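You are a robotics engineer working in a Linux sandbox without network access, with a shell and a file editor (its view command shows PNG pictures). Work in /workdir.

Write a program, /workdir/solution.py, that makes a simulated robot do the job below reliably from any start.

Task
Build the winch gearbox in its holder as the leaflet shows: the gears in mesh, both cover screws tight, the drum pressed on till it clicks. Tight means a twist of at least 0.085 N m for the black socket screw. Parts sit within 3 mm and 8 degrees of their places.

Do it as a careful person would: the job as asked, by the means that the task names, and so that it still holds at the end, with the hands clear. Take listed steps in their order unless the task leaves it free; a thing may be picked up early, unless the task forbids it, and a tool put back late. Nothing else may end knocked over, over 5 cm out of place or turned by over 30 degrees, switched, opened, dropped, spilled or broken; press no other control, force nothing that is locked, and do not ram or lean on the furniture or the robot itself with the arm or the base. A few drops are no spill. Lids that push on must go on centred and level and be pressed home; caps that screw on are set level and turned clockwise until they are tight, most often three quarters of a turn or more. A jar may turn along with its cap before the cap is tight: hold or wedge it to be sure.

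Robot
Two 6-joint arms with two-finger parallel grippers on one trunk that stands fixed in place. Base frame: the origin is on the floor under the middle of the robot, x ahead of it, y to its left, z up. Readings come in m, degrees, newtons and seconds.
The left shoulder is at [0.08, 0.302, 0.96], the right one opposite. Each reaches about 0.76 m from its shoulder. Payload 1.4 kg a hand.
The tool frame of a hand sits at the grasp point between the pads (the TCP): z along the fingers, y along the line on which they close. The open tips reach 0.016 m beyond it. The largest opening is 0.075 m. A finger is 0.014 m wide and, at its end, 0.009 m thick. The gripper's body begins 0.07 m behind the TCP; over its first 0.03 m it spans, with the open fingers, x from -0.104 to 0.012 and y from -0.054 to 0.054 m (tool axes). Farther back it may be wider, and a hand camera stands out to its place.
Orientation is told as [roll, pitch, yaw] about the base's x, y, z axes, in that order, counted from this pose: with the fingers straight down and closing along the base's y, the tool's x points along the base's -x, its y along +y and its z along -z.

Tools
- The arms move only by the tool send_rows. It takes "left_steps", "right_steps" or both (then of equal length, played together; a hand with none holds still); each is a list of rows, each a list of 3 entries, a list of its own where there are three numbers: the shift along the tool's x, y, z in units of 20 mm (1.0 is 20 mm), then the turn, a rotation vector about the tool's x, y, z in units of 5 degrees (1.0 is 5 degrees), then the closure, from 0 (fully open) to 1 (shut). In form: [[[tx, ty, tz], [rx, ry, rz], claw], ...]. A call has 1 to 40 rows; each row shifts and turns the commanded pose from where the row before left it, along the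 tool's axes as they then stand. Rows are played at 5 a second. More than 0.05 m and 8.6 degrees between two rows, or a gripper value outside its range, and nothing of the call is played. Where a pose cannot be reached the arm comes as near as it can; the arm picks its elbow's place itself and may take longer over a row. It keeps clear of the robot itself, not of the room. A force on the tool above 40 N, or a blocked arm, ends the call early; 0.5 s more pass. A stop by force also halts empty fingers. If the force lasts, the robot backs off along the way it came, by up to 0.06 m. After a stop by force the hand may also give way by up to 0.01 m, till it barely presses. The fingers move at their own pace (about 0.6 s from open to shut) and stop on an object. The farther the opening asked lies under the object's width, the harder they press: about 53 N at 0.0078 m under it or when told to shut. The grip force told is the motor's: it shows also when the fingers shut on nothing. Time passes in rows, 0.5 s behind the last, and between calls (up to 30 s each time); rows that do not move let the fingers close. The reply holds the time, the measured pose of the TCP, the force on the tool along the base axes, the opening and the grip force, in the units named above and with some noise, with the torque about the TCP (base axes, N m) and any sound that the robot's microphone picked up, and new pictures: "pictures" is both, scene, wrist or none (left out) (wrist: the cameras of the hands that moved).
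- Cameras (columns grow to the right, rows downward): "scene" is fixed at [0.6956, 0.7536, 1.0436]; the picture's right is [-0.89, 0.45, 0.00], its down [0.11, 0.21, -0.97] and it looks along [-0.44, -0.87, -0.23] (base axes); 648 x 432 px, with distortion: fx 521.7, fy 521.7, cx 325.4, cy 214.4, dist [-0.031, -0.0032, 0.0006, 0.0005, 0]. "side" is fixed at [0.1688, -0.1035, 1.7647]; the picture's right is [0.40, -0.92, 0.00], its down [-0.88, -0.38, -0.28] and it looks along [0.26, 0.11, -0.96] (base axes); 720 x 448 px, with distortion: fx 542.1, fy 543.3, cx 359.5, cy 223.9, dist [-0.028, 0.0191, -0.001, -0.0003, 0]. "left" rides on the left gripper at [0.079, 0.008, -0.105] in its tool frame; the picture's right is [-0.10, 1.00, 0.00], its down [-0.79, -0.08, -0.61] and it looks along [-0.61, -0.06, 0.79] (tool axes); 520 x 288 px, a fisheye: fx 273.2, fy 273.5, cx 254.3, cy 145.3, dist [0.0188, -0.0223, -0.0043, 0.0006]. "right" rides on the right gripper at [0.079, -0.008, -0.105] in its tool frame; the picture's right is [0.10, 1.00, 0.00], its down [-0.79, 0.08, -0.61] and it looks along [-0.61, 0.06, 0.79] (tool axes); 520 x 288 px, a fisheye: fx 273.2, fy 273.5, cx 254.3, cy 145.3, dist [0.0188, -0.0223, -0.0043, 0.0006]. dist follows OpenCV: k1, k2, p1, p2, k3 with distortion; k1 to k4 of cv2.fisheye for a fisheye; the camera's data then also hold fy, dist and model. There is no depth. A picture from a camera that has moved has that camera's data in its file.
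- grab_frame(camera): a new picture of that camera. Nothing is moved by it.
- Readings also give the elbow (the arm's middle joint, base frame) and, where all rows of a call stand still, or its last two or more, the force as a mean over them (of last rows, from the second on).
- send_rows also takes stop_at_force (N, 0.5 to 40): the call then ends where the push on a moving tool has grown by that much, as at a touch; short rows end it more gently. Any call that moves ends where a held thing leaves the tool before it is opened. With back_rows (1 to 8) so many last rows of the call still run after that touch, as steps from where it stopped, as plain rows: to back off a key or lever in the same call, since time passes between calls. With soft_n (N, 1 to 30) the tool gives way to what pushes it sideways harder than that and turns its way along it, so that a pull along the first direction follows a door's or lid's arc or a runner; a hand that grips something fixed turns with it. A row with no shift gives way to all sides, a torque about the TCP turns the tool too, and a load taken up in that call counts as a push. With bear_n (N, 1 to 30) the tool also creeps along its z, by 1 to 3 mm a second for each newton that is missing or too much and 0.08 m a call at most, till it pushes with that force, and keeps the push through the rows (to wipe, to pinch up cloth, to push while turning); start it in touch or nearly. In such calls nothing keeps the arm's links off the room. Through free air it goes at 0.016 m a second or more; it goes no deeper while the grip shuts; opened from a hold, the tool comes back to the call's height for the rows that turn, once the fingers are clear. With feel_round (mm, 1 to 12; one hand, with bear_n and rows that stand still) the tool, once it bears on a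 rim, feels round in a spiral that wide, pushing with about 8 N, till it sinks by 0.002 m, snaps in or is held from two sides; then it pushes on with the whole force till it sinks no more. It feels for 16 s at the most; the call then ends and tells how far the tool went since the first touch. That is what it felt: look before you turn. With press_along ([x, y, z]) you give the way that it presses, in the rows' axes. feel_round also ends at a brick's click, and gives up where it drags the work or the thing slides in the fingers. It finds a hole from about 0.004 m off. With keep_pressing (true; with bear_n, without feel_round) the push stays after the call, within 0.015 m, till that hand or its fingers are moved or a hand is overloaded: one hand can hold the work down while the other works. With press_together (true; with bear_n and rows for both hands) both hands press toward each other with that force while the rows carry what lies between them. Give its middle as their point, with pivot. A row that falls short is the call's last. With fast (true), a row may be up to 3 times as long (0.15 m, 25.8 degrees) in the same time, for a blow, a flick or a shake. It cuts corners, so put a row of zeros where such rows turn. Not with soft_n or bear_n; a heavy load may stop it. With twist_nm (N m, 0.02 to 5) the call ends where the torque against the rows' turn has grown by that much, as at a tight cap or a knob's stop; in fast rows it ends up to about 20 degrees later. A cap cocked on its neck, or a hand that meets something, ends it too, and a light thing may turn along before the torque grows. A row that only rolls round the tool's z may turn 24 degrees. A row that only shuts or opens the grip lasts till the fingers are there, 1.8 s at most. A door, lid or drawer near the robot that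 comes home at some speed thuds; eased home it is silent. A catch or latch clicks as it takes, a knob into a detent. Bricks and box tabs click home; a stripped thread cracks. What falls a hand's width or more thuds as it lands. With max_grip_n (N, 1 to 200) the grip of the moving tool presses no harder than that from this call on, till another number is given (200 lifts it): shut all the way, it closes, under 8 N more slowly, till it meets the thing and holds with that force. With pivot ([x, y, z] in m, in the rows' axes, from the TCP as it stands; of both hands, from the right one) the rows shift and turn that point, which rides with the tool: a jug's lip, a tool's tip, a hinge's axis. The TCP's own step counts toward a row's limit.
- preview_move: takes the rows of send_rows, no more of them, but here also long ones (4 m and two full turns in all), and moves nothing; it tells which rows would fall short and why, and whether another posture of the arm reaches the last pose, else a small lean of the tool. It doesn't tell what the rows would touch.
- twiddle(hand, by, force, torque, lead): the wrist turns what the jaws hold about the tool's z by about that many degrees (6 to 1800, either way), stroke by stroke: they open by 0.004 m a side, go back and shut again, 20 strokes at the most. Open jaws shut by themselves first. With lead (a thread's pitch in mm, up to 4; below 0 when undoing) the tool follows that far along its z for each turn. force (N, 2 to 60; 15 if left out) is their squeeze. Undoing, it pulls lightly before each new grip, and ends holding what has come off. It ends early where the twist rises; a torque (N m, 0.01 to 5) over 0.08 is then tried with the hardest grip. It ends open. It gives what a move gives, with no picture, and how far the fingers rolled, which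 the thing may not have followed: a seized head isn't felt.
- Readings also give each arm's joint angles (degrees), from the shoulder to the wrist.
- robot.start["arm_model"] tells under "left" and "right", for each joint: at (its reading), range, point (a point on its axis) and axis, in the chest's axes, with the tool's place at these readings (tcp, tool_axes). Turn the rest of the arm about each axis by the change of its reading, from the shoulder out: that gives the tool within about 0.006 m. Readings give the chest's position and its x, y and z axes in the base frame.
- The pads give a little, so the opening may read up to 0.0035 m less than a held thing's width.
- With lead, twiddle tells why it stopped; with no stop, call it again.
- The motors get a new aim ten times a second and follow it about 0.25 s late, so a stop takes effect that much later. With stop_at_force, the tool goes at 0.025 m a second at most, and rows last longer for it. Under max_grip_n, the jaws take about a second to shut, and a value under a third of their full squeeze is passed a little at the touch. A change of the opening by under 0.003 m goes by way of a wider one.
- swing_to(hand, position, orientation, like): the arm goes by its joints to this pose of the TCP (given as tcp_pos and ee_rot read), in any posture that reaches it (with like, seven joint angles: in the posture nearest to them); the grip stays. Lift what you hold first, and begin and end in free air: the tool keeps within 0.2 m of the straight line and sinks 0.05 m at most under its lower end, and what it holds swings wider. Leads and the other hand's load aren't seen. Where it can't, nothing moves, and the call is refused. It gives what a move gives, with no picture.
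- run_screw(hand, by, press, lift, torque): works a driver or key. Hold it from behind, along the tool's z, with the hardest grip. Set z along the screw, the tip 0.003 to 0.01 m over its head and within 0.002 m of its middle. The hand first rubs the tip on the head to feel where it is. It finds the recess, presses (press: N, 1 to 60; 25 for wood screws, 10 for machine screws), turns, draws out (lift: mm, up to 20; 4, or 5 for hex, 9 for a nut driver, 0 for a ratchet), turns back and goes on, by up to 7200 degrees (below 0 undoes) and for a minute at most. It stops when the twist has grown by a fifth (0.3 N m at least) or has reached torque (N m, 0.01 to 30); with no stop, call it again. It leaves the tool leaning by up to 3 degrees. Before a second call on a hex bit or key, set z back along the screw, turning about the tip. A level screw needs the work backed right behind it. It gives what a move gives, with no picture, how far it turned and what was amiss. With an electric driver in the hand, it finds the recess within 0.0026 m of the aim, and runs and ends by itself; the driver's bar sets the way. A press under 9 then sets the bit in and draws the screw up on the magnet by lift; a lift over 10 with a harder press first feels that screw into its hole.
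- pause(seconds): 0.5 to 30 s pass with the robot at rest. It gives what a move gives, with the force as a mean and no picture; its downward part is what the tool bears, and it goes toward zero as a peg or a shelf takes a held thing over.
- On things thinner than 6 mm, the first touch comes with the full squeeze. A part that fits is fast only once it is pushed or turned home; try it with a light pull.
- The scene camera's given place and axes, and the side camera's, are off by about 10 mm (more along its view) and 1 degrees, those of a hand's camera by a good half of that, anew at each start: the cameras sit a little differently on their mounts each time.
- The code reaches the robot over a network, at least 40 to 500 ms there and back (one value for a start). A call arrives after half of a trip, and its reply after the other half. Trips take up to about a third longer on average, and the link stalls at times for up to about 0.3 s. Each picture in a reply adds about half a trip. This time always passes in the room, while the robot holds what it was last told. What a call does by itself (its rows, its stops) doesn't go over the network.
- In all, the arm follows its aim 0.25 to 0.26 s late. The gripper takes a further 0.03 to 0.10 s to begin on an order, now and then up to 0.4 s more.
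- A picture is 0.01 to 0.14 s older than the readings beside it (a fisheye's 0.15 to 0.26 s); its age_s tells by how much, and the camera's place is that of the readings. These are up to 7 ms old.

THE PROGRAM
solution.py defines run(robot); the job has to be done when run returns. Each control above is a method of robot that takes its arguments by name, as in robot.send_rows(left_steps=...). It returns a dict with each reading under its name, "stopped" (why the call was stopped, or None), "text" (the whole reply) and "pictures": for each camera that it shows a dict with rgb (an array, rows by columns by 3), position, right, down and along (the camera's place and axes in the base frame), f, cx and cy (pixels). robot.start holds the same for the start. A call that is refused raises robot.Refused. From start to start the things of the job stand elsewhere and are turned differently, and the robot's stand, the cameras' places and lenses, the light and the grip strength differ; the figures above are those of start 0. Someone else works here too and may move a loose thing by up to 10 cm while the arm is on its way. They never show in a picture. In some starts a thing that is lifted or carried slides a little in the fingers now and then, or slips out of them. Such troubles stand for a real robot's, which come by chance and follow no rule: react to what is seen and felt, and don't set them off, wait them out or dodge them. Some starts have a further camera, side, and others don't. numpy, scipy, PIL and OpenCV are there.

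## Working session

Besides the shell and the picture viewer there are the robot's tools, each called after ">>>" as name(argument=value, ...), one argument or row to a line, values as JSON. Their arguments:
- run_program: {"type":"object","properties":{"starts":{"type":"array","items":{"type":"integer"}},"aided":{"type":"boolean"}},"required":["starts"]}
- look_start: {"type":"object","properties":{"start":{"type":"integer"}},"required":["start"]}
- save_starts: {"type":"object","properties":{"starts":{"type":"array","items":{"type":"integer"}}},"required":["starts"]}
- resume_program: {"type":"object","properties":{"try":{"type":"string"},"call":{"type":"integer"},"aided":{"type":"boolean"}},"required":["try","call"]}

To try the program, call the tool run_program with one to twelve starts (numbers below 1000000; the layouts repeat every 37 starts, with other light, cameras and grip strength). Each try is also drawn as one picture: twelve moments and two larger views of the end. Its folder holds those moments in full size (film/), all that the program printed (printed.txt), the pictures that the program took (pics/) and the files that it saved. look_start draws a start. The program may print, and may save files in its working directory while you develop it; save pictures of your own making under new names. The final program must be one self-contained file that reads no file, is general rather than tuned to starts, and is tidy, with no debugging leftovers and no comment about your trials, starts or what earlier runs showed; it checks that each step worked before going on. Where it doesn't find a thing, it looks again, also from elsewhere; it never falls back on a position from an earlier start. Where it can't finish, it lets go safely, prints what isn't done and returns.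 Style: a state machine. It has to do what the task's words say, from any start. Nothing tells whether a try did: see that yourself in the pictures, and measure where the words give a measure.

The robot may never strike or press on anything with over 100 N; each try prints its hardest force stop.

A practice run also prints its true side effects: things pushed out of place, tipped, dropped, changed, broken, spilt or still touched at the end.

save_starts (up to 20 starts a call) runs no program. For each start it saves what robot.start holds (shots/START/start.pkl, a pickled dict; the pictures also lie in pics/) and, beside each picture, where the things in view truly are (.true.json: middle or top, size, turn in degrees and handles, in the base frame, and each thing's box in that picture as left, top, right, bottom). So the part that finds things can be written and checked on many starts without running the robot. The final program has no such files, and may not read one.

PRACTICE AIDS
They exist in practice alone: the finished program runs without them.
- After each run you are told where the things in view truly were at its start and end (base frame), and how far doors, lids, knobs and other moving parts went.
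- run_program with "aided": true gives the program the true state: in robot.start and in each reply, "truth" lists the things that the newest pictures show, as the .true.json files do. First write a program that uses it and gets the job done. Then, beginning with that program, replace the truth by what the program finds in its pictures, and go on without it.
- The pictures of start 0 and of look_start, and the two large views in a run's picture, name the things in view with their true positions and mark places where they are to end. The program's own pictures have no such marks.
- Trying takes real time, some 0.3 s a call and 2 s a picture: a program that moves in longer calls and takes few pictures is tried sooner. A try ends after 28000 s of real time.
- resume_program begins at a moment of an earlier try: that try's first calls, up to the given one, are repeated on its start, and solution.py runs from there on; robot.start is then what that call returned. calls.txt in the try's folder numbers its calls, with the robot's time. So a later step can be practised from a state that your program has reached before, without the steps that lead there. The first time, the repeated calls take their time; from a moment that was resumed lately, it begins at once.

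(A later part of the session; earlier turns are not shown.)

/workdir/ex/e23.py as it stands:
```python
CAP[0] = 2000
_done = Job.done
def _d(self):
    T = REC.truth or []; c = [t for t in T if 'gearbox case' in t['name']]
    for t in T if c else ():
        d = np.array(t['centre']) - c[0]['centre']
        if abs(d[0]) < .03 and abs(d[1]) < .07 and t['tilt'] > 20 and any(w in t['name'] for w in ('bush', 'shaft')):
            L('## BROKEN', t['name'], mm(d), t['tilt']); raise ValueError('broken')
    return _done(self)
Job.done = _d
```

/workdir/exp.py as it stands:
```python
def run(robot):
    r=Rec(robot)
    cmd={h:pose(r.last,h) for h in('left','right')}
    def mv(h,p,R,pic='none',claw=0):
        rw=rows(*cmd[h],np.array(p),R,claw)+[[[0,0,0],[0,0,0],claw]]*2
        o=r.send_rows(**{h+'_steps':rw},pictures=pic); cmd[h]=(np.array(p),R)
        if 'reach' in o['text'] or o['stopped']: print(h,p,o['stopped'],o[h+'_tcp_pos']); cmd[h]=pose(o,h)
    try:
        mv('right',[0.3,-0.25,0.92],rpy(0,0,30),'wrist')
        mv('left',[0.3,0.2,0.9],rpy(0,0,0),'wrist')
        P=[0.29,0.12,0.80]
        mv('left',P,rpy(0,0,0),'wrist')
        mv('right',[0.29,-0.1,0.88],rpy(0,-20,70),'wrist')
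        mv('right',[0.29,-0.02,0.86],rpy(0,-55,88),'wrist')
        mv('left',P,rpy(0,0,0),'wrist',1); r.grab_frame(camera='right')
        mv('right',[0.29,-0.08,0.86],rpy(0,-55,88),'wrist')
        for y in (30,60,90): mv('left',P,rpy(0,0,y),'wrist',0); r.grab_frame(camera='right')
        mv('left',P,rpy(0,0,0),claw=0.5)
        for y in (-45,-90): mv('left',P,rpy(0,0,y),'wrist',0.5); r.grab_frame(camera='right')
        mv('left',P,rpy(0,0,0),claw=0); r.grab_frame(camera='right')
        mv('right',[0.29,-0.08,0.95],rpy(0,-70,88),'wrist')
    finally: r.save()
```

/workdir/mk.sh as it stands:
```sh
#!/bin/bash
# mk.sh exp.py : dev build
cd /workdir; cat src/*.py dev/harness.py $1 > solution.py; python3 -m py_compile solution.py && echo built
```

```bash
cd /workdir; cat src/h_job.py
```

```text
# --------------------------------------------------------------------------
# The job
# --------------------------------------------------------------------------

# Views as (x, y, z, yaw, tilt) for the left hand, mirrored for the right. The first are for
# finding the case; in the survey, x and y count from the case.
OVERVIEWS = ((0.25, 0.02, 0.92, -15, -10), (0.33, 0.06, 0.88, -15, -10), (0.36, 0.0, 0.92, -40, 0),
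             (0.28, 0.12, 0.92, -10, -10))
SURVEY = ((-0.11, 0.06, 0.88, -10, -15), (0.01, 0.06, 0.87, -15, -10), (0.13, 0.11, 0.88, -15, 15),
          (0.14, 0.25, 0.88, 25, 5), (0.09, 0.32, 0.87, -60, -15), (0.0, 0.20, 0.87, 30, -15),
          (-0.10, 0.25, 0.88, 0, -15))
PARK = (0.24, 0.43, 0.95, 0, 0)

# For the parts that can catch on a neighbour a little over their seat: the degrees over which
# to vary their turn, and the way along the case that leads away from that neighbour.
CATCHES = {'orange gear': (12, 1), 'pinion': (36, 1), 'blue gear': (12, -1), 'cover': (2, 0)}
WIDE = ('orange gear', 'blue gear', 'drum')     # these hide the case when they are close over it
SEATED = 2.5 * MM                           # how far over its seat a part may seem to stop
PECK = 3.5 * MM                             # how far past a level the hand aims to try whether a part passes
SCREW_HOME = 38 * MM                        # the height of a tight screw's foot
RUN_DOWN = 1300                             # degrees from a screw's first thread to its seat
STARTED = 300                               # degrees after which its thread holds it
TIGHT = 0.13                                # N m, with room for the errors of the reading
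MOST_PRESS = 26                             # N on the drum
MOST_TOUCHES = 24                           # in one search for a hole
MOST_TROUBLES = 8                           # in one step
MOST_PLANS = 20                             # in one step


def view_of(arm, view, origin=(0.0, 0.0)):
    x, y, z, yaw, tilt = view
    side = SIDE[arm.hand]
    return within_reach(arm, Pose([max(origin[0] + x, 0.22), origin[1] + side * y, z], attitude(side * yaw, tilt)), EASY)


class Job:
    """The state machine: each state is a method that returns the next state."""

    def __init__(self, robot):
        self.robot = robot
        self.arms = [Arm(robot, hand) for hand in HANDS]
        self.arm = self.arms[1]
        self.bench = Bench()
        self.todo = list(LEAFLET)
        self.plan = None
        self.thing = None           # the part that is being worked on
        self.held = None            # the pose of the part in the hand, in the tool frame
        self.target = None          # the pose in which that part is about to enter
        self.stroke = None          # the headings from and to which the hand turns a screw
        self.lightly = True         # whether the joints' friction lets the hand feel a light touch
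        self.troubles = self.plans = 0

    def run(self):
        state = self.orient
        while state:
            try:
                state = state()
            except (Trouble, self.robot.Refused) as trouble:
                print(f'{state.__name__}: {trouble}')
                self.troubles += 1
                state = None if state == self.finish else self.recover if self.troubles < MOST_TROUBLES else self.finish
        for step in self.todo:
            print(f'not done: {step.work} the {step.kind}')

    # ---- moving ----

    def use(self, arm):
        """Makes this the working arm, with the other one out of its way."""
        if arm is not self.arm:
            self.go_toward(view_of(self.arm, PARK))
            self.arm = arm

    def way_to(self, goal, margin=EASY):
        """Poses that take the hand up, over everything, and down to a goal."""
        arm, start = self.arm, self.arm.pose
        skin = gripper_skin(round(max(arm.width, OPENING * (1 - arm.claw)), 2))
        if self.held:
            skin = np.r_[skin, self.held @ self.thing.shape.skin()]
        over = way_over(arm, start, arm.beside(goal).shifted(UP * 0.015), self.bench.relief(), skin, margin)
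        rise, fall = way_up(arm, start, over[0].p[2]), way_up(arm, goal, over[-1].p[2])
        return rise[1:] + over + [arm.beside(pose) for pose in fall[:1:-1]] + fall[1::-1]

    def go_toward(self, goal):
        """Whether the hand gets to a goal. Where friction or a joint's end leaves it short, it sets out again."""
        arm = self.arm
        for margin in (EASY, 1.5 * EASY, 2.5 * EASY):
            stopped = arm.move(*self.way_to(goal, margin), step=0.04, learn=0.4)
            if stopped:
                raise Trouble(stopped)
            if norm(arm.pose.p - goal.p) < 0.015 and angle_between(arm.pose.R, goal.R) < 5:
                return True
        return False

    def travel(self, goal):
        if not self.go_toward(goal):
            raise Trouble('the hand did not get to its place')

    def descend(self, pose):
        """Takes the open fingers down to a pose under them."""
        over = pose.shifted(UP * np.clip(self.arm.pose.p[2] - pose.p[2] - 2 * MM, 3 * MM, 0.02))
        if self.arm.move(over, pose, step=4 * MM, learn=0.7, stop_at_force=18):
            raise Trouble(f'the hand met something on the way down to the {self.thing.kind}')

    def rise(self, height):
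        self.arm.shift(UP * height, step=4 * MM)

    @property
    def part(self):
        """The pose of the part in the hand."""
        return self.arm.pose @ self.held

    @property
    def height(self):
        """How high over the table the foot of the part in the hand is."""
        return self.part.p[2] - TABLE

    @property
    def width(self):
        """How wide the thing is where it is gripped."""
        return (self.plan or GRIPS['screw']).width

    def holding(self, pose, height):
        """The tool's pose with the held part on the upright line of a pose, at this height."""
        return Pose(at(pose.p, TABLE + height), pose.R) @ self.held.inv()

    def hop(self, height):
        """Lifts the held part straight to this height, and brings it onto the target's line there."""
        self.arm.move(self.holding(self.part, height), self.holding(self.target, height), step=3 * MM)

    def hover(self, level):
        """Brings the held part onto the target's line from its side, a little over a level."""
        top = self.holding(self.target, level + 9 * MM)
        self.arm.move(self.holding(self.part, max(self.height, level + 9 * MM)), self.arm.beside(top),
                      self.arm.beside(top).shifted(-UP * MM), top.shifted(-UP * 2 * MM), top.shifted(-UP * 5 * MM),
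                      step=3 * MM, learn=0.4)

    def sink(self, level, rim=None, past=6 * MM):
        """Lowers the held part, aiming a little past a level; whether it was stopped there, on the rim or elsewhere.

        The joints' friction can feel like a touch, so a stop at another height is tried more firmly.
        """
        for count in range(5):
            before = self.height
            stopped = self.arm.touch(before - level + past, 8 if self.lightly and not count else 12)
            self.check_grip()
            stuck = count and self.height > before - MM
            if count and not stuck:
                self.lightly = False
            if stuck or not stopped or self.height < level + SEATED or (rim and abs(self.height - rim) < 2 * MM):
                break
        return stopped

    def passes(self, level, unloaded=np.inf):
        """Whether the held part gets under a level. If it stops there, it bears too lightly to tip a shaft.

        That it bears shows in the force, which is unloaded without, or in the hand's sliding aside.
        """
        start = self.part.p

        def bears():
            return self.arm.force[2] > unloaded + 3 or norm((self.part.p - start)[:2]) > 2.5 * MM

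        def under():
            return self.height < level - PECK / 2

        if not (under() or self.sink(level, past=PECK) or under() or bears()):
            self.arm.touch(PECK / 2, 8)
        return under() and not bears()

    def feel_over(self, point, over, under, opening):
        """How high over a point the fingertips meet something, feeling from so far over it to so far under it."""
        arm, over = self.arm, over + 4 * MM
        home = tips_at(point, attitude(arm.pose.yaw, np.clip(arm.pose.tilt, -7, 10)))
        self.rise(max(home.p[2] + over - arm.pose.p[2], MM))
        arm.set_opening(opening)
        self.travel(home.shifted(UP * over))
        arm.touch(over + under + 3.5 * MM, 7)
        height = arm.pose.p[2] - home.p[2]
        self.rise(6 * MM)
        return height

    def close_on(self):
        """Grips the thing, and works out how it sits in the hand."""
        arm, before = self.arm, self.arm.reading()
        arm.set_opening(0, max_grip_n=200)
        self.check_grip()
        arm.look()
        self.held = between_pads(self.thing, arm.correction.true(before.toward(arm.reading(), 0.6)))

    def check_grip(self):
        if abs(self.arm.width + 1.5 * MM - self.width) > 2.8 * MM:
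            raise Trouble(f'the fingers stand {self.arm.width / MM:.0f} mm apart on the {self.thing.kind}')

    def let_go(self):
        self.arm.set_opening(self.width + LET_GO)
        self.held = None

    # ---- seeing ----

    def measure(self, shot, outline, pose, covariance, search=2.0):
        return align(shot, outline, pose, covariance, search)

    def see_thing(self, shot, doubt):
        """Measures the thing where it's thought to be, give or take doubt millimetres."""
        thing = self.thing
        if thing.kind in SHAFTS and thing.upright:
            measured = self.see_block(shot)
            pose, share, _ = shaft_fit(shot, thing.pose, 1 if measured else doubt)
            pose, there = thing.pose if measured else pose, share > 0.4
        else:
            spread = freedom((0, 0, 2 * (thing.kind == 'cover' or not thing.upright)), (doubt, doubt, 0))
            pose, share = self.measure(shot, thing.shape.outline, thing.pose, spread)
            if share < 0.6 and thing.kind != 'cover':
                other = align(shot, thing.shape.outline, centred(shot, thing).pose, spread, 2)
                pose, share = other if other[1] > share + 0.05 else (pose, share)
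            colour = Thing(thing.kind, pose).likeness(shot)[0]
            there = share > 0.65 or share + colour > (1 if thing.kind == 'cover' else 0.75)
        if there:
            thing.pose = pose
        elif not thing.examined:
            raise Trouble(f'the {thing.kind} is not where it was')

    def see_block(self, shot):
        """Measures the block, whose holes tell best where the shafts' feet are; whether it could."""
        bench, pivot = self.bench, Pose(self.thing.pose.p)
        starts = [pivot @ Pose([0, 0, 0], spin(yaw)) @ pivot.inv() @ bench.block for yaw in (-6, -3, 0, 3, 6)]
        pose, share = max((align(shot, block_outline, start, freedom((0, 0, 1.5), (2, 2, 0)), 2) for start in starts),
                          key=lambda fit: fit[1])
        if share > 0.45:
            for shaft in bench.loose:
                if shaft.kind in SHAFTS and shaft.upright:
                    shaft.pose = Pose(pose @ (bench.block.inv() @ shaft.pose.p))
            bench.block = pose
        return share > 0.45

    def see_case(self, shot):
        pose, share = self.measure(shot, case_outline, self.bench.case, freedom((0, 0, 0.5), (0.7, 0.7, 0)), 2)
        if share > 0.4:
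            self.bench.case = pose

    def is_screw(self, shot):
        """Whether what was taken for the spacer from afar is a screw."""
        thing = self.thing
        screws = [screw.on_level(thing.underside) for screw in bearings('screw', thing.middle, LEANS['screw'][:2])]
        shares = [align(shot, guess.shape.outline, centred(shot, guess).pose, freedom(shifts=(1.5, 1.5, 0)), 2)[1]
                  for guess in [thing] + screws]
        return max(shares[1:]) > shares[0] + 0.12

    def views_from(self, poses):
        """Pictures from these poses, with the fingers open."""
        self.arm.claw, shots = 0.0, []
        for pose in poses:
            self.go_toward(pose)
            shots.append(self.arm.look())
        return shots

    def calibrate(self, pictures):
        """Finds the camera's place on the hand and the arm's errors; gives the located pictures."""
        arm = self.arm
        arm.mount = camera_on_tool(pictures, arm.nominal, arm.width)
        arm.correction = Correction(arm.hand)
        shots = [arm.look(picture) for picture in pictures]
        if self.bench.case:
            arm.correction.shift_base(max(SQUARES, key=lambda shift: agreement(
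                shots, [self.bench.case.shifted(-shift) @ solid for solid in CASE_SOLIDS], ('purple',))))
        return [arm.look(picture) for picture in pictures]

    # ---- states: finding things ----

    def orient(self):
        """Looks for the case from above."""
        self.use(self.arms[0])
        pictures = [self.arm.snap()]
        for view in OVERVIEWS:
            self.go_toward(view_of(self.arm, view))
            pictures.append(self.arm.snap())
            if len(pictures) > 2:
                self.bench.case = find_case(self.calibrate(pictures[::-1]))
                if self.bench.case:
                    return self.survey
        raise Trouble('the case is not in view')

    def survey(self):
        """Looks over the whole table with both hands."""
        shots = []
        for arm in sorted(self.arms, key=lambda arm: arm is not self.arm):
            self.use(arm)
            arm.claw = 0.0
            pictures = []
            for view in SURVEY:
                self.go_toward(view_of(arm, view, self.bench.case.p))
                pictures.append(arm.snap())
            shots += [arm.look(picture) for picture in pictures] if self.bench.block else self.calibrate(pictures)
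        if not self.bench.fitted:
            self.bench.case = find_case(shots) or self.bench.case
        self.bench.read(shots, [step.kind for step in self.todo if step.work == 'fit'])
        return self.choose

    def search(self):
        """Looks around the place where the thing was last."""
        arm, last = self.arm, self.thing.pose.p
        over = np.array([max(last[0], PORCH + 0.015), last[1], TABLE + 0.14])
        shots = self.views_from(within_reach(arm, Pose(over, attitude(yaw - swivel(arm, Pose(over)), -10)), EASY)
                                for yaw in (0, -60, 60))
        return self.examine if self.bench.find_again(shots, self.thing) else self.survey

    def examine(self):
        """Looks closely at the thing from two sides, to know how it lies and to take it unseen."""
        thing, self.plan = self.thing, None
        arm, poses = plan_views(self.arms, self.bench, thing)
        self.use(arm)
        shots = self.views_from(poses)
        thing.examined = self.bench.find_again(shots, thing)
        for shot in shots:
            self.see_thing(shot, 1.5)
< truncated lines 318-327 >
...!= 'fit':
            return self.reach_screw
        if not self.bench.of_kind(step.kind):
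            raise Trouble(f'the {step.kind} was not found')
        for self.thing in self.bench.of_kind(step.kind):
            if not self.thing.upright and not self.thing.examined:
                return self.examine
        self.plan = plan_step(self.arms, self.bench, step)
        self.thing = self.plan and self.plan.thing
        if not self.plan:
            raise Trouble(f'no way was found to take the {step.kind}')
        return self.examine if self.plan.blind and not self.thing.examined else self.approach

    # ---- states: handling a part ----

    def approach(self):
        """Goes over the thing, and makes sure that it is there."""
        plan, thing = self.plan, self.thing
        self.use(plan.arm)
        self.arm.claw = 1 - plan.opening / OPENING
        grasp, before = plan.grasp(), thing.pose.p
        clear = self.bench.relief().lift(grasp @ gripper_skin(plan.opening)) + 0.01
        over = within_reach(self.arm, grasp.shifted(UP * clear))
        if grasp.p[0] < PORCH and not self.arm.can_pass(self.way_to(over) + [grasp]):
            self.arm.barred.append(grasp)
            return self.choose
        self.travel(over)
        shot = self.arm.look()
        if plan.blind:
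            return self.grip
        if thing.kind == 'spacer' and self.is_screw(shot):
            self.bench.swap_names(thing, 'screw')
            return self.examine
        self.see_thing(shot, 2.5)
        return self.choose if norm(thing.pose.p - before) > 6 * MM else self.grip

    def grip(self):
        plan, thing = self.plan, self.thing
        self.descend(plan.grasp().shifted(UP * 7 * MM))
        shot = self.arm.look()
        if not plan.blind:
            self.see_thing(shot, 1)
        self.descend(plan.grasp())
        self.close_on()
        self.bench.loose.remove(thing)
        self.arm.clicked = False
        return self.carry

    def carry(self):
        """Brings the part over its place."""
        step, self.target = self.plan.step, self.plan.goal
        self.lightly = True
        clear = 0.015 if step is None else step.entry - step.seat + (0.028 if step.kind in WIDE else 0.015)
        self.travel(within_reach(self.arm, self.target.shifted(UP * clear) @ self.held.inv()))
        self.check_grip()
        if step is None:
            return self.set_down
        self.see_case(self.arm.look())
        self.target = Pose(self.bench.case @ at((0, step.place), 0),
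                           self.bench.case.R if step.kind == 'cover' else self.target.R)
        return self.thread

    def set_down(self):
        """Leaves the part on the mat."""
        thing, level = self.thing, self.plan.goal.p[2] - TABLE
        self.sink(level)
        if self.height > level + 8 * MM:
            raise Trouble(f'the {thing.kind} did not get down to the mat')
        left = Thing(thing.kind, self.part)
        thing.pose, thing.examined = left.rested().pose, False
        self.let_go()
        self.bench.loose.append(thing)
        return self.choose if left.upright and not self.troubles else self.examine

    def thread(self):
        """Finds the hole or the shaft with light touches, each beside those that missed."""
        step = self.plan.step
        lean = self.bench.leans.get(OUT if step.kind == 'cover' else step.place, np.zeros(3))
        middle, proud = self.target.shifted(lean), 0.0
        hunt = Hunt(self.arm.pose.yaw, (1 + 0.3 * self.troubles) * MM)
        for _ in range(MOST_TOUCHES):
            self.target = middle.shifted(hunt.best())
            self.hover(step.entry + max(proud, 0))
            self.arm.look()
            poised, unloaded = self.part, self.arm.force[2]
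            if not hunt.promising(poised.p - middle.p):
                continue
            if step.kind in ON_SHAFT:
                entered = self.passes(step.entry, unloaded) and self.passes(step.entry - 4.5 * MM, unloaded)
            else:
                self.sink(step.seat, step.entry)
                entered = self.height < (step.entry - 7.5 * MM if step.kind in SHAFTS else step.seat + SEATED)
            touched = self.part
            if entered or step.kind == 'bush' and self.twist_in():
                self.target = self.target.shifted(-lean)
                if norm(lean) > 1.2 * MM:
                    self.arm.shift(-lean - UP * MM)
                return self.press if step.kind == 'drum' else self.seat
            hunt.missed(poised.toward(touched, 0.35 if step.kind in ON_SHAFT else 0.8).p - middle.p)
            before, proud = proud, touched.p[2] - TABLE - step.entry
            if min(before, proud) > SEATED:     # the part has slid in the fingers
                self.held = self.arm.pose.inv() @ self.part.shifted(-UP * min(before, proud))
                proud = 0.0
        raise Trouble(f'the {step.kind} does not go in')

    def twist_in(self):
        """Presses a bush on the rim of its bore, turning it to and fro; whether it has entered."""
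        inside = self.plan.step.entry - 3.4 * MM
        if self.height > inside:
            self.arm.wiggle(self.part.p, [7, 14, 7, 0, -7, -14, -7, 0], 4.5 * MM)
        return self.height < inside

    def seat(self):
        """Lowers the part to its seat. One that catches, as a gear on its mate's teeth, is lifted and turned a little."""
        step, first = self.plan.step, self.target
        pitch, away = CATCHES.get(step.kind, (0, 0))
        found = at(first.p - self.bench.case @ at((0, step.place), 0), 0)
        for misses in range(9 if pitch else 1 if step.kind == 'bush' else 4):
            if misses:
                self.target = Pose(first.p + self.bench.case.R[:, 1] * away * 0.7 * MM - found * (misses % 3) / 2,
                                   spin(wrap(misses * 0.382, 1) * pitch) @ first.R)
                self.hop(self.height + 5 * MM)
            if self.height > step.seat + (SEATED if pitch else SEATED / 2) and (not pitch or self.passes(step.seat + 8 * MM)):
                self.sink(step.seat)
            if self.height < step.seat + SEATED:
                break
        return self.release

    def press(self):
        """Presses the drum on till it clicks."""
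        arm = self.arm
        self.sink(self.plan.step.seat)
        for _ in range(10):
            if arm.clicked or arm.force[2] > MOST_PRESS:
                break
            arm.shift(-UP * 2 * MM, step=MM, settle=2)
        return self.release

    def release(self):
        step, thing = self.plan.step, self.thing
        seated = self.height < step.seat + SEATED
        thing.pose = self.bench.case @ Pose([0, step.place, step.seat])
        self.bench.leans.pop(OUT if step.kind == 'cover' else step.place, None)
        self.let_go()
        self.bench.fitted.append(thing)
        return self.inspect if seated else self.feel

    def feel(self):
        """Presses with the fingertips on a part that may not be home, and so feels how high it stands."""
        step, thing = self.plan.step, self.thing
        thing.pose = self.bench.case @ Pose([0, step.place, step.seat])
        slack = (7.5 if step.kind == 'screw' else 3.5) * MM
        proud = self.feel_over(thing.pose @ at((0, 0), thing.shape.height), step.entry - step.seat, slack,
                               9 * MM if step.kind in ON_SHAFT else 0)
        if proud < -slack:
            self.bench.fitted.remove(thing)
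            raise Trouble(f'the {thing.kind} is not at its place')
        if proud < SEATED:
            return self.fasten
        thing.pose = thing.pose.shifted(UP * proud)
        return self.take_again

    def take_again(self):
        """Grips a part that stands too high, to seat it once more. A cocked bush has to stand on the mat first."""
        plan, thing, arm = self.plan, self.thing, self.arm
        self.troubles += 1
        if self.troubles >= MOST_TROUBLES:
            raise Trouble(f'the {thing.kind} does not go down to its seat')
        plan.width = GRIPS[thing.kind].width
        arm.set_opening(plan.width + LET_GO)
        self.descend(grasp_of(thing, arm.pose.yaw - thing.pose.yaw, arm.pose.tilt))
        self.close_on()
        self.bench.fitted.remove(thing)
        self.target = thing.pose
        return {'drum': self.press, 'bush': self.put_aside}.get(thing.kind, self.seat)

    def inspect(self):
        """Sees whether the part, and the shaft in it, have stayed where they belong. In doubt, the fingers have to feel it."""
        thing, place = self.thing, self.plan.step.place
        self.rise(0.03)
        shot = self.arm.look()
        self.see_case(shot)
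        share = self.measure(shot, thing.shape.outline, thing.pose, freedom((1, 1, 0.5), (0.5, 0.5, 1)), 2)[1]
        if thing.kind in SHAFTS + ('spacer', 'blue gear'):
            top = self.bench.case @ Pose([0, place, SHAFT_TOPS[place]])
            lean, stands = shaft_top(shot, top)
            self.bench.leans[place] = 0.8 * lean * (stands > 0.35)
            if thing.kind in SHAFTS:
                share = stands
            elif stands < 0.3 and self.feel_over(top.p, 0, 5 * MM, 0) < -5 * MM:
                print(f'the shaft has toppled with the {thing.kind}')
                return self.finish
        return self.fasten if max(share, thing.likeness(shot)[0]) > 0.3 else self.feel

    def fasten(self):
        return self.take_again if self.thing.kind == 'drum' and not self.arm.clicked else self.done

    # ---- states: turning a screw ----

    def reach_screw(self):
        """Sees the screw from both ends of a stroke, and puts the open fingers around its head."""
        step = self.todo[0]
        screw = self.thing = self.bench.at_place(step.place)[-1]
        arm, *self.stroke = plan_turning(self.arms, self.bench, screw)
        self.use(arm)
        arm.claw, fits = 1 - ROUND_HEAD / OPENING, []
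        for yaw in self.stroke[::-1]:
            self.travel(head_grasp(screw.pose.p, yaw, 0.025))
            shot = arm.look()
            self.see_case(shot)
            screw.pose = self.bench.case @ Pose([0, step.place, SCREW_HOME + self.sticking_out()])
            fits.append(self.measure(shot, above(screw.shape, 9 * MM), screw.pose, freedom((1, 1, 0), (1.5, 1.5, 0.3))))
        seen, share = max(fits, key=lambda fit: fit[1])
        if share < 0.35 and self.troubles:
            self.bench.fitted.remove(screw)
            self.todo.insert(0, step._replace(work='fit'))
            screw.turned, self.stroke = 0.0, None
            return self.search
        beside = share > 0.5 and not screw.turned and norm(seen.p - screw.pose.p) > 1.5 * MM
        for gap in (10 * MM, 3 * MM):
            self.descend(head_grasp((seen if beside else screw.pose).p, self.stroke[0], gap + 0.7 * self.sticking_out()))
        return self.run_down

    def sticking_out(self):
        """How far the head of the screw is over the cover, by the turns that it has had."""
        return 3 * MM * max(0.0, 1 - self.thing.turned / RUN_DOWN)

    def run_down(self):
        """Turns the screw stroke by stroke, with a light grip on its head."""
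        arm, screw, (first, last) = self.arm, self.thing, self.stroke
        starting = self.todo[0].work == 'start'
        while screw.turned < (STARTED if starting else RUN_DOWN):
            gap = 3 * MM + 0.7 * self.sticking_out()
            arm.move(head_grasp(screw.pose.p, last, gap), opening=0, max_grip_n=15)
            self.check_grip()
            screw.turned += first - last
            arm.move(head_grasp(screw.pose.p, first, gap), opening=ROUND_HEAD, learn=0.4)
        return self.done if starting else self.tighten

    def tighten(self):
        """Twists the screw with the full grip, till two strokes have met the torque."""
        arm, (first, last), stops = self.arm, self.stroke, 0
        for _ in np.arange(0, RUN_DOWN, first - last):
            arm.move(head_grasp(self.thing.pose.p, first), opening=ROUND_HEAD, learn=0.4)
            arm.set_opening(0, max_grip_n=200)
            self.check_grip()
            stops += arm.twist(first - last, TIGHT)
            if stops == 2:
                arm.set_opening(ROUND_HEAD)
                return self.check_screw
        self.thing.turned = 0.0
        raise Trouble('the screw does not get tight')

    def check_screw(self):
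        """Sees whether the head of the screw is down on the cover."""
        screw = self.thing
        self.rise(0.025)
        shot = self.arm.look()
        self.see_case(shot)
        screw.pose = self.bench.case @ Pose([0, self.todo[0].place, SCREW_HOME])
        pose, share = self.measure(shot, above(screw.shape, 9 * MM), screw.pose, freedom((1, 1, 0), (0.3, 0.3, 2)))
        if share > 0.4 and pose.p[2] > screw.pose.p[2] + 2 * MM and self.troubles < 2:
            screw.turned = STARTED
            raise Trouble('the head of the screw is not down')
        return self.done

    def done(self):
        self.todo.pop(0)
        self.troubles = self.plans = 0
        self.stroke = None
        return self.choose

    # ---- states: when something went wrong, and the end ----

    def recover(self):
        """Sees what there is in the hand and in the case, and where to go on from there."""
        plan, thing, arm = self.plan, self.thing, self.arm
        if not self.bench.case:
            return self.orient
        if self.stroke:
            arm.set_opening(ROUND_HEAD)
            return self.choose
        if thing is None or plan is None and self.troubles % 2:
            for arm in self.arms:
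                arm.barred = []
            return self.survey
        if plan is None:
            return self.search
        if self.held and arm.width > plan.width - 4.5 * MM:
            return self.carry if thing.kind in SHAFTS else self.put_aside
        carried, self.held = self.held and self.part, None
        arm.set_opening(plan.opening)
        if carried:
            thing.pose = Pose(at(carried.p, TABLE))
            if plan.step and norm((carried.p - plan.goal.p)[:2]) < 6 * MM and carried.p[2] < TABLE + plan.step.entry - PECK:
                self.bench.fitted.append(thing)
        if thing in self.bench.fitted:
            return self.feel
        if thing in self.bench.loose:
            arm.barred.append(plan.grasp())
        return self.search

    def put_aside(self):
        """Chooses a place on the mat for the part in the hand, so that it can be gripped anew."""
        plan = self.plan
        self.thing.pose, plan.width = self.part, self.arm.width + 1.5 * MM
        goal = next(places_aside(plan, self.held, self.bench, self.bench.relief()), None)
        if goal:
            plan.goal, plan.step = goal, None
        return self.carry

    def finish(self):
        if self.held:
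            self.arm.touch(self.height, 8)
        if self.held or self.stroke:
            self.let_go()
        self.go_toward(view_of(self.arm, PARK))
        return None


def run(robot):
    Job(robot).run()
```

```bash
cd /workdir; (timeout 280 python3 dev/mock.py 7 1 ex/none.py | tail -5; SLIP=.012 timeout 280 python3 dev/mock.py 1 2 ex/none.py | tail -5)
```

```text
sim 868 calls 254 real 20 left 0
sim 822 calls 241 real 30 left 0
```

```bash
cd /workdir; cp -r src src_v8; ./mk.sh "dev/jobdev.py ex/e23.py"
```

```text
built
```

>>> run_program(
  starts=[72,38,54,65,27,34,22,33],
  aided=true,
)

```text
start 72: the program ran to its end; ended at 1850 s after 600 calls; force stops 0; side effects: none; picture: runs/039_start72/film.png
truly, at the start (base frame, m): bronze bush middle [0.206, -0.049, 0.747], turned -13.0 degrees; short steel shaft middle [0.415, 0.329, 0.769], turned -107.0 degrees; bronze bush middle [0.245, 0.376, 0.747], turned 95.0 degrees; short steel shaft middle [0.406, 0.296, 0.769], turned -107.0 degrees; bronze bush middle [0.285, 0.186, 0.747], turned -143.0 degrees; long steel shaft middle [0.396, 0.264, 0.777], turned -107.0 degrees; black spacer middle [0.485, 0.31, 0.744], turned 163.0 degrees; orange double gear middle [0.399, 0.004, 0.749], turned 35.0 degrees; white pinion middle [0.272, 0.227, 0.749], turned -1.0 degrees; blue output gear middle [0.204, -0.124, 0.744], turned 156.0 degrees; clear gearbox cover middle [0.343, -0.154, 0.753], turned -92.0 degrees; black socket screw middle [0.216, -0.033, 0.748], turned 66.0 degrees; black socket screw middle [0.261, -0.131, 0.748], turned -53.0 degrees; red winch drum middle [0.184, 0.139, 0.751], turned 67.0 degrees; red-handled hex key middle [0.366, 0.166, 0.789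], turned -107.0 degrees; drilled parts block middle [0.391, 0.248, 0.752], turned -107.0 degrees
truly, at the end (base frame, m): bronze bush middle [0.28, 0.058, 0.755], turned 45.0 degrees; short steel shaft middle [0.28, 0.058, 0.769], turned -131.0 degrees; bronze bush middle [0.281, 0.088, 0.755], turned -62.0 degrees; short steel shaft middle [0.28, 0.088, 0.769], turned 146.0 degrees; bronze bush middle [0.28, 0.028, 0.755], turned 35.0 degrees; long steel shaft middle [0.28, 0.028, 0.777], turned -145.0 degrees; black spacer middle [0.279, 0.028, 0.766], turned -131.0 degrees; orange double gear middle [0.28, 0.058, 0.771], turned -15.0 degrees; white pinion middle [0.28, 0.088, 0.771], turned 4.0 degrees; blue output gear middle [0.28, 0.028, 0.775], turned -45.0 degrees; clear gearbox cover middle [0.28, 0.05, 0.785], turned -90.0 degrees; black socket screw middle [0.28, -0.008, 0.786], turned -65.0 degrees; black socket screw middle [0.28, 0.108, 0.786], turned 56.0 degrees; red winch drum middle [0.184, 0.139, 0.751], turned 67.0 degrees; address label middle [0.396, 0.44, 0.815], turned -90.0 degrees; label feeder middle [0.441, 0.44, 0.777], turned -90.0 degrees
choose: no way was found to take the drum
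choose: no way was found to take the drum
choose: no way was found to take the drum
choose: no way was found to take the drum
not done: fit the drum

start 38: the program ran to its end; ended at 1248 s after 519 calls; force stops 0; side effects: none; picture: runs/039_start38/film.png
truly, at the start (base frame, m): bronze bush middle [0.287, -0.135, 0.747], turned -57.0 degrees; short steel shaft middle [0.54, 0.189, 0.769], turned -90.0 degrees; bronze bush middle [0.381, 0.19, 0.747], turned 170.0 degrees; short steel shaft middle [0.54, 0.155, 0.769], turned -90.0 degrees; bronze bush middle [0.574, -0.118, 0.747], turned 43.0 degrees; long steel shaft middle [0.54, 0.121, 0.777], turned -90.0 degrees; black spacer middle [0.304, 0.257, 0.744], turned 159.0 degrees; orange double gear middle [0.297, 0.024, 0.749], turned 142.0 degrees; white pinion middle [0.354, 0.15, 0.749], turned 91.0 degrees; blue output gear middle [0.31, -0.262, 0.744], turned -60.0 degrees; clear gearbox cover middle [0.474, -0.16, 0.753], turned -124.0 degrees; black socket screw middle [0.579, 0.088, 0.748], turned -12.0 degrees; black socket screw middle [0.266, -0.09, 0.748], turned 55.0 degrees; red winch drum middle [0.468, 0.006, 0.751], turned 171.0 degrees; purple gearbox case middle [0.38, 0.0, 0.763], turned -90.0 degrees; red-handled hex key middle [0.54, 0.019, 0.789], turned -90.0 degrees
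truly, at the end (base frame, m): bronze bush middle [0.379, -0.021, 0.755], turned -35.0 degrees; short steel shaft middle [0.379, 0.039, 0.77], turned -161.0 degrees; short steel shaft middle [0.379, 0.009, 0.77], turned 172.0 degrees; bronze bush middle [0.379, 0.008, 0.755], turned 115.0 degrees; long steel shaft middle [0.379, -0.021, 0.777], turned -130.0 degrees; orange double gear middle [0.379, 0.009, 0.771], turned 169.0 degrees; white pinion middle [0.379, 0.039, 0.771], turned 31.0 degrees; blue output gear middle [0.379, -0.021, 0.775], turned 4.0 degrees; clear gearbox cover middle [0.379, 0.001, 0.785], turned -90.0 degrees; black socket screw middle [0.577, 0.078, 0.744], turned -17.0 degrees; black socket screw middle [0.38, 0.058, 0.789], turned 56.0 degrees; red winch drum middle [0.468, 0.006, 0.751], turned 171.0 degrees; teal mailer right inner wall middle [0.388, 0.534, 0.741], turned to -0.0 degrees (shut 90.0, open 0.0); teal mailer right front ear middle [0.312, 0.599, 0.741], turned to -0.0 degrees (shut 90.0, open 0.0); teal mailer right wall top middle [0.388, 0.563, 0.741], turned to -0.0 degrees (shut 90.0, open 0.0); address label middle [0.496, 0.39, 0.815], turned -90.0 degrees
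truly, parts that move: teal mailer right inner wall turns from 90 (shut) to 0 (open) degrees: -0 at the start, -0 to -0 on the way, -0 at the end; teal mailer right front ear turns from 90 (shut) to 0 (open) degrees: -0 at the start, -0 to -0 on the way, -0 at the end; teal mailer right wall top turns from 90 (shut) to 0 (open) degrees: -0 at the start, -0 to -0 on the way, -0 at the end
approach: the orange gear is not where it was
take_again: the fingers stand 4 mm apart on the blue gear
take_again: the fingers stand 4 mm apart on the blue gear
carry: the part has slipped out of the fingers
examine: the screw is not where it was
choose: no way was found to take the screw
examine: the screw is not where it was
grip: the fingers stand 0 mm apart on the screw
choose: no way was found to take the screw
choose: no way was found to take the screw
choose: no way was found to take the screw
not done: fit the screw
not done: start the screw
not done: tighten the screw
not done: tighten the screw
not done: fit the drum

start 54: the program ran to its end; ended at 1479 s after 558 calls; force stops 0; side effects: none; picture: runs/039_start54/film.png
truly, at the start (base frame, m): bronze bush middle [0.42, 0.159, 0.747], turned -144.0 degrees; short steel shaft middle [0.552, 0.06, 0.769], turned -78.0 degrees; bronze bush middle [0.538, -0.171, 0.747], turned -137.0 degrees; short steel shaft middle [0.559, 0.027, 0.769], turned -78.0 degrees; bronze bush middle [0.459, -0.206, 0.747], turned -23.0 degrees; long steel shaft middle [0.566, -0.006, 0.777], turned -78.0 degrees; black spacer middle [0.57, 0.135, 0.744], turned -50.0 degrees; orange double gear middle [0.328, -0.013, 0.749], turned -40.0 degrees; white pinion middle [0.492, -0.051, 0.749], turned -167.0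 degrees; blue output gear middle [0.66, -0.27, 0.744], turned 149.0 degrees; clear gearbox cover middle [0.556, -0.279, 0.753], turned -119.0 degrees; black socket screw middle [0.337, 0.049, 0.748], turned -50.0 degrees; black socket screw middle [0.438, -0.001, 0.748], turned -123.0 degrees; red winch drum middle [0.675, -0.002, 0.751], turned -27.0 degrees; purple gearbox case middle [0.43, -0.1, 0.763], turned -90.0 degrees; red-handled hex key middle [0.588, -0.106, 0.789], turned -78.0 degrees
truly, at the end (base frame, m): bronze bush middle [0.43, -0.062, 0.755], turned 121.0 degrees; short steel shaft middle [0.43, -0.092, 0.769], turned -110.0 degrees; bronze bush middle [0.43, -0.092, 0.755], turned 22.0 degrees; short steel shaft middle [0.43, -0.062, 0.769], turned -6.0 degrees; long steel shaft middle [0.43, -0.122, 0.777], turned -84.0 degrees; black spacer middle [0.43, -0.121, 0.766], turned -96.0 degrees; orange double gear middle [0.43, -0.092, 0.771], turned 4.0 degrees; white pinion middle [0.43, -0.062, 0.771], turned 127.0 degrees; blue output gear middle [0.43, -0.121, 0.775], turned -135.0 degrees; clear gearbox cover middle [0.43, -0.099, 0.785], turned -90.0 degrees; black socket screw middle [0.43, -0.042, 0.786], turned 102.0 degrees; black socket screw middle [0.43, -0.158, 0.786], turned -44.0 degrees; red winch drum middle [0.43, -0.122, 0.803], turned -33.0 degrees; teal mailer right front ear middle [0.362, 0.499, 0.741], turned to -0.0 degrees (shut 90.0, open 0.0); teal mailer right inner wall middle [0.438, 0.434, 0.741], turned to -0.0 degrees (shut 90.0, open 0.0); teal mailer right wall top middle [0.438, 0.463, 0.741], turned to -0.0 degrees (shut 90.0, open 0.0)
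truly, parts that move: teal mailer right front ear turns from 90 (shut) to 0 (open) degrees: -0 at the start, -0 to -0 on the way, -0 at the end; teal mailer right inner wall turns from 90 (shut) to 0 (open) degrees: -0 at the start, -0 to -0 on the way, -0 at the end; teal mailer right wall top turns from 90 (shut) to 0 (open) degrees: -0 at the start, -0 to -0 on the way, -0 at the end; teal mailer right outer wall turns from 90 (shut) to 0 (open) degrees: -0 at the start, -0 to -0 on the way, -0 at the end
approach: the bush is not where it was
take_again: the fingers stand 0 mm apart on the bush
take_again: the fingers stand 0 mm apart on the bush
approach: the cover is not where it was
run_down: the part has slipped out of the fingers

start 65: the program ran to its end; ended at 1801 s after 783 calls; force stops 0; side effects: none; picture: runs/039_start65/film.png
truly, at the start (base frame, m): bronze bush middle [0.292, 0.314, 0.747], turned 100.0 degrees; short steel shaft middle [0.412, 0.325, 0.769], turned -91.0 degrees; bronze bush middle [0.478, 0.398, 0.747], turned -45.0 degrees; short steel shaft middle [0.412, 0.291, 0.769], turned -91.0 degrees; bronze bush middle [0.519, 0.182, 0.747], turned -142.0 degrees; long steel shaft middle [0.411, 0.257, 0.777], turned -91.0 degrees; black spacer middle [0.352, 0.106, 0.744], turned -109.0 degrees; orange double gear middle [0.183, 0.144, 0.749], turned -86.0 degrees; white pinion middle [0.231, -0.104, 0.749], turned -11.0 degrees; blue output gear middle [0.516, 0.014, 0.744], turned -87.0 degrees; clear gearbox cover middle [0.427, -0.053, 0.753], turned -82.0 degrees; black socket screw middle [0.534, 0.244, 0.748], turned 172.0 degrees; black socket screw middle [0.501, -0.034, 0.748], turned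 -123.0 degrees; red winch drum middle [0.311, -0.053, 0.751], turned 97.0 degrees; red-handled hex key middle [0.408, 0.155, 0.789], turned -91.0 degrees; drilled parts block middle [0.41, 0.241, 0.752], turned -91.0 degrees
truly, at the end (base frame, m): bronze bush middle [0.28, 0.139, 0.755], turned 16.0 degrees; short steel shaft middle [0.412, 0.325, 0.769], turned -91.0 degrees; bronze bush middle [0.276, 0.078, 0.769], turned 15.0 degrees; short steel shaft middle [0.412, 0.291, 0.769], turned -91.0 degrees; bronze bush middle [0.279, 0.079, 0.755], turned -20.0 degrees; long steel shaft middle [0.411, 0.257, 0.777], turned -91.0 degrees; black spacer middle [0.352, 0.106, 0.744], turned -109.0 degrees; orange double gear middle [0.183, 0.144, 0.749], turned -86.0 degrees; white pinion middle [0.231, -0.104, 0.749], turned -11.0 degrees; blue output gear middle [0.516, 0.014, 0.744], turned -87.0 degrees; clear gearbox cover middle [0.427, -0.053, 0.753], turned -82.0 degrees; black socket screw middle [0.534, 0.244, 0.748], turned 172.0 degrees; black socket screw middle [0.501, -0.034, 0.748], turned -123.0 degrees; red winch drum middle [0.311, -0.053, 0.751], turned 97.0 degrees; address label middle [0.396, 0.49, 0.815], turned -90.0 degrees; label feeder middle [0.441, 0.49, 0.777], turned -90.0 degrees
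thread: the fingers stand 0 mm apart on the bush
thread: the bush does not go in
grip: the fingers stand 0 mm apart on the bush
thread: the bush does not go in
thread: the bush does not go in
thread: the bush does not go in
thread: the bush does not go in
thread: the bush does not go in
not done: fit the bush
not done: fit the bush
not done: fit the short shaft
not done: fit the short shaft
not done: fit the long shaft
not done: fit the spacer
not done: fit the orange gear
not done: fit the pinion
not done: fit the blue gear
not done: fit the cover
not done: fit the screw
not done: fit the screw
not done: start the screw
not done: tighten the screw
not done: tighten the screw
not done: fit the drum

start 27: the program ran to its end; ended at 1166 s after 418 calls; force stops 0; side effects: none; picture: runs/039_start27/film.png
truly, at the start (base frame, m): bronze bush middle [0.444, 0.143, 0.747], turned 107.0 degrees; short steel shaft middle [0.524, 0.06, 0.769], turned -92.0 degrees; bronze bush middle [0.259, 0.015, 0.747], turned -42.0 degrees; short steel shaft middle [0.523, 0.026, 0.769], turned -92.0 degrees; bronze bush middle [0.529, 0.128, 0.747], turned -138.0 degrees; long steel shaft middle [0.522, -0.008, 0.777], turned -92.0 degrees; black spacer middle [0.239, -0.192, 0.744], turned -135.0 degrees; orange double gear middle [0.348, 0.058, 0.749], turned -124.0 degrees; white pinion middle [0.599, -0.013, 0.749], turned -79.0 degrees; blue output gear middle [0.378, -0.251, 0.744], turned 121.0 degrees; clear gearbox cover middle [0.536, -0.222, 0.753], turned -88.0 degrees; black socket screw middle [0.508, -0.162, 0.764], turned -51.0 degrees; black socket screw middle [0.306, -0.246, 0.748], turned 162.0 degrees; red winch drum middle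 [0.407, -0.118, 0.751], turned -130.0 degrees; teal mailer right inner wall middle [0.338, 0.434, 0.741], turned to -0.0 degrees (shut 90.0, open 0.0); teal mailer right wall top middle [0.338, 0.463, 0.741], turned to -0.0 degrees (shut 90.0, open 0.0)
truly, at the end (base frame, m): bronze bush middle [0.33, -0.062, 0.755], turned 40.0 degrees; short steel shaft middle [0.33, -0.092, 0.769], turned -128.0 degrees; bronze bush middle [0.329, -0.122, 0.755], turned -23.0 degrees; short steel shaft middle [0.33, -0.062, 0.769], turned -76.0 degrees; bronze bush middle [0.33, -0.092, 0.755], turned -173.0 degrees; long steel shaft middle [0.329, -0.122, 0.777], turned -93.0 degrees; black spacer middle [0.329, -0.122, 0.766], turned 166.0 degrees; orange double gear middle [0.33, -0.092, 0.771], turned -53.0 degrees; white pinion middle [0.33, -0.062, 0.771], turned 10.0 degrees; blue output gear middle [0.329, -0.122, 0.775], turned -178.0 degrees; clear gearbox cover middle [0.329, -0.1, 0.785], turned -90.0 degrees; black socket screw middle [0.33, -0.158, 0.786], turned 134.0 degrees; black socket screw middle [0.33, -0.042, 0.786], turned -1.0 degrees; red winch drum middle [0.329, -0.122, 0.803], turned -166.0 degrees; teal mailer right front ear middle [0.262, 0.499, 0.741], turned to -0.0 degrees (shut 90.0, open 0.0); teal mailer right inner wall middle [0.338, 0.434, 0.741], turned to -0.0 degrees (shut 90.0, open 0.0)
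truly, parts that move: teal mailer right inner wall turns from 90 (shut) to 0 (open) degrees: -0 at the start, -0 to -0 on the way, -0 at the end; teal mailer right wall top turns from 90 (shut) to 0 (open) degrees: -0 at the start, -0 to -0 on the way, -0 at the end; teal mailer right front ear turns from 90 (shut) to 0 (open) degrees: -0 at the start, -0 to -0 on the way, -0 at the end

start 34: the program ran to its end; ended at 1151 s after 409 calls; force stops 0; side effects: none; picture: runs/039_start34/film.png
truly, at the start (base frame, m): bronze bush middle [0.407, 0.043, 0.747], turned 24.0 degrees; short steel shaft middle [0.424, 0.268, 0.769], turned -104.0 degrees; bronze bush middle [0.466, -0.001, 0.747], turned 33.0 degrees; short steel shaft middle [0.416, 0.235, 0.769], turned -104.0 degrees; bronze bush middle [0.234, 0.259, 0.747], turned 165.0 degrees; long steel shaft middle [0.408, 0.202, 0.777], turned -104.0 degrees; black spacer middle [0.257, 0.359, 0.744], turned -90.0 degrees; orange double gear middle [0.248, 0.196, 0.749], turned 119.0 degrees; white pinion middle [0.206, 0.308, 0.749], turned -1.0 degrees; blue output gear middle [0.293, -0.121, 0.744], turned 103.0 degrees; clear gearbox cover middle [0.433, -0.13, 0.753], turned -104.0 degrees; black socket screw middle [0.266, 0.258, 0.748], turned 5.0 degrees; black socket screw middle [0.479, 0.207, 0.748], turned 54.0 degrees; red winch drum middle [0.224, -0.137, 0.751], turned -86.0 degrees; purple gearbox case middle [0.28, 0.05, 0.763], turned -90.0 degrees; red-handled hex key middle [0.384, 0.102, 0.789], turned -104.0 degrees
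truly, at the end (base frame, m): bronze bush middle [0.281, 0.089, 0.755], turned 22.0 degrees; short steel shaft middle [0.281, 0.088, 0.769], turned -170.0 degrees; short steel shaft middle [0.281, 0.058, 0.769], turned 172.0 degrees; bronze bush middle [0.281, 0.059, 0.755], turned 67.0 degrees; long steel shaft middle [0.28, 0.028, 0.777], turned -140.0 degrees; black spacer middle [0.28, 0.029, 0.766], turned -128.0 degrees; orange double gear middle [0.281, 0.059, 0.771], turned 44.0 degrees; white pinion middle [0.281, 0.089, 0.771], turned -56.0 degrees; blue output gear middle [0.28, 0.028, 0.775], turned 138.0 degrees; clear gearbox cover middle [0.281, 0.051, 0.785], turned -90.0 degrees; black socket screw middle [0.28, -0.008, 0.786], turned -178.0 degrees; black socket screw middle [0.28, 0.108, 0.786], turned -166.0 degrees; red winch drum middle [0.28, 0.028, 0.803], turned -147.0 degrees; address label middle [0.396, 0.44, 0.815], turned -90.0 degrees; teal mailer right inner wall middle [0.288, 0.584, 0.741], turned to -0.0 degrees (shut 90.0, open 0.0); label feeder middle [0.441, 0.44, 0.777], turned -90.0 degrees
truly, parts that move: teal mailer right inner wall turns from 90 (shut) to 0 (open) degrees: -0 at the start, -0 to -0 on the way, -0 at the end
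approach: the orange gear is not where it was
solution.py:436: RuntimeWarning: invalid value encountered in arccos
  bend = np.arccos((reach ** 2 - UPPER_ARM ** 2 - FOREARM ** 2) / (2 * UPPER_ARM * FOREARM))

start 22: the program ran to its end; ended at 1451 s after 554 calls; force stops 1, the hardest at 40 N; side effects: none; picture: runs/039_start22/film.png
truly, at the start (base frame, m): bronze bush middle [0.508, -0.015, 0.747], turned -161.0 degrees; short steel shaft middle [0.573, 0.324, 0.769], turned -87.0 degrees; bronze bush middle [0.327, -0.015, 0.747], turned -14.0 degrees; short steel shaft middle [0.574, 0.29, 0.769], turned -87.0 degrees; bronze bush middle [0.574, 0.076, 0.747], turned -143.0 degrees; long steel shaft middle [0.576, 0.256, 0.777], turned -87.0 degrees; black spacer middle [0.502, 0.161, 0.744], turned 138.0 degrees; orange double gear middle [0.391, -0.166, 0.749], turned -172.0 degrees; white pinion middle [0.366, -0.028, 0.749], turned -68.0 degrees; blue output gear middle [0.398, -0.089, 0.744], turned -44.0 degrees; clear gearbox cover middle [0.576, -0.029, 0.753], turned -83.0 degrees; black socket screw middle [0.456, 0.336, 0.748], turned -138.0 degrees; black socket screw middle [0.48, 0.056, 0.748], turned -35.0 degrees; red winch drum middle [0.584, -0.141, 0.751], turned -68.0 degrees; purple gearbox case middle [0.43, 0.05, 0.763], turned -90.0 degrees; red-handled hex key middle [0.581, 0.154, 0.789], turned -87.0 degrees
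truly, at the end (base frame, m): bronze bush middle [0.43, 0.029, 0.755], turned -112.0 degrees; short steel shaft middle [0.43, 0.089, 0.769], turned -55.0 degrees; bronze bush middle [0.43, 0.089, 0.755], turned -45.0 degrees; short steel shaft middle [0.43, 0.059, 0.769], turned -113.0 degrees; bronze bush middle [0.43, 0.059, 0.755], turned 157.0 degrees; long steel shaft middle [0.43, 0.029, 0.777], turned -119.0 degrees; black spacer middle [0.43, 0.03, 0.766], turned -89.0 degrees; orange double gear middle [0.43, 0.059, 0.771], turned -115.0 degrees; white pinion middle [0.43, 0.089, 0.771], turned -123.0 degrees; blue output gear middle [0.43, 0.029, 0.775], turned 1.0 degrees; clear gearbox cover middle [0.43, 0.051, 0.785], turned -90.0 degrees; black socket screw middle [0.43, 0.109, 0.786], turned 11.0 degrees; black socket screw middle [0.43, -0.007, 0.786], turned 44.0 degrees; red winch drum middle [0.43, 0.029, 0.803], turned -45.0 degrees; teal mailer right inner wall middle [0.438, 0.584, 0.741], turned to -0.0 degrees (shut 90.0, open 0.0); teal mailer right wall top middle [0.438, 0.613, 0.741], turned to -0.0 degrees (shut 90.0, open 0.0)
truly, parts that move: teal mailer right front ear turns from 90 (shut) to 0 (open) degrees: -0 at the start, -0 to -0 on the way, -0 at the end; teal mailer right inner wall turns from 90 (shut) to 0 (open) degrees: -0 at the start, -0 to -0 on the way, -0 at the end; teal mailer right wall top turns from 90 (shut) to 0 (open) degrees: -0 at the start, -0 to -0 on the way, -0 at the end
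approach: the pinion is not where it was
grip: the hand met something on the way down to the cover
grip: the fingers stand 0 mm apart on the cover
grip: the fingers stand 6 mm apart on the cover
grip: the fingers stand 0 mm apart on the cover
approach: the screw is not where it was

start 33: the program ran to its end; ended at 1050 s after 406 calls; force stops 0; side effects: none; picture: runs/039_start33/film.png
truly, at the start (base frame, m): bronze bush middle [0.28, -0.008, 0.747], turned -137.0 degrees; short steel shaft middle [0.591, 0.202, 0.769], turned -95.0 degrees; bronze bush middle [0.43, 0.351, 0.747], turned 144.0 degrees; short steel shaft middle [0.588, 0.168, 0.769], turned -95.0 degrees; bronze bush middle [0.454, 0.07, 0.747], turned -108.0 degrees; long steel shaft middle [0.585, 0.134, 0.777], turned -95.0 degrees; black spacer middle [0.44, -0.097, 0.744], turned 98.0 degrees; orange double gear middle [0.294, -0.073, 0.749], turned 45.0 degrees; white pinion middle [0.277, 0.074, 0.749], turned -129.0 degrees; blue output gear middle [0.334, 0.143, 0.744], turned -38.0 degrees; clear gearbox cover middle [0.554, -0.089, 0.753], turned -70.0 degrees; black socket screw middle [0.473, 0.22, 0.748], turned 135.0 degrees; black socket screw middle [0.37, -0.188, 0.748], turned -173.0 degrees; red winch drum middle [0.314, -0.218, 0.751], turned -92.0 degrees; purple gearbox case middle [0.38, 0.0, 0.763], turned -90.0 degrees; red-handled hex key middle [0.575, 0.033, 0.789], turned -95.0 degrees
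truly, at the end (base frame, m): bronze bush middle [0.38, 0.038, 0.755], turned 172.0 degrees; short steel shaft middle [0.38, 0.039, 0.77], turned -34.0 degrees; bronze bush middle [0.381, 0.009, 0.755], turned 72.0 degrees; bronze bush middle [0.38, -0.021, 0.755], turned -61.0 degrees; black spacer middle [0.38, -0.021, 0.766], turned 95.0 degrees; orange double gear middle [0.38, 0.009, 0.771], turned 103.0 degrees; white pinion middle [0.38, 0.039, 0.771], turned -166.0 degrees; blue output gear middle [0.38, -0.021, 0.775], turned -73.0 degrees; clear gearbox cover middle [0.38, 0.001, 0.785], turned -90.0 degrees; black socket screw middle [0.38, 0.058, 0.786], turned -86.0 degrees; black socket screw middle [0.38, -0.058, 0.786], turned 0.0 degrees; red winch drum middle [0.38, -0.021, 0.803], turned -68.0 degrees; teal mailer right front ear middle [0.311, 0.6, 0.741], turned to -0.0 degrees (shut 90.0, open 0.0); teal mailer right inner wall middle [0.388, 0.534, 0.741], turned to -0.0 degrees (shut 90.0, open 0.0); teal mailer right wall top middle [0.388, 0.563, 0.741], turned to -0.0 degrees (shut 90.0, open 0.0); address label middle [0.496, 0.39, 0.815], turned -90.0 degrees
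truly, parts that move: teal mailer right front ear turns from 90 (shut) to 0 (open) degrees: -0 at the start, -0 to -0 on the way, -0 at the end; teal mailer right inner wall turns from 90 (shut) to 0 (open) degrees: -0 at the start, -0 to -0 on the way, -0 at the end; teal mailer right wall top turns from 90 (shut) to 0 (open) degrees: -0 at the start, -0 to -0 on the way, -0 at the end
```

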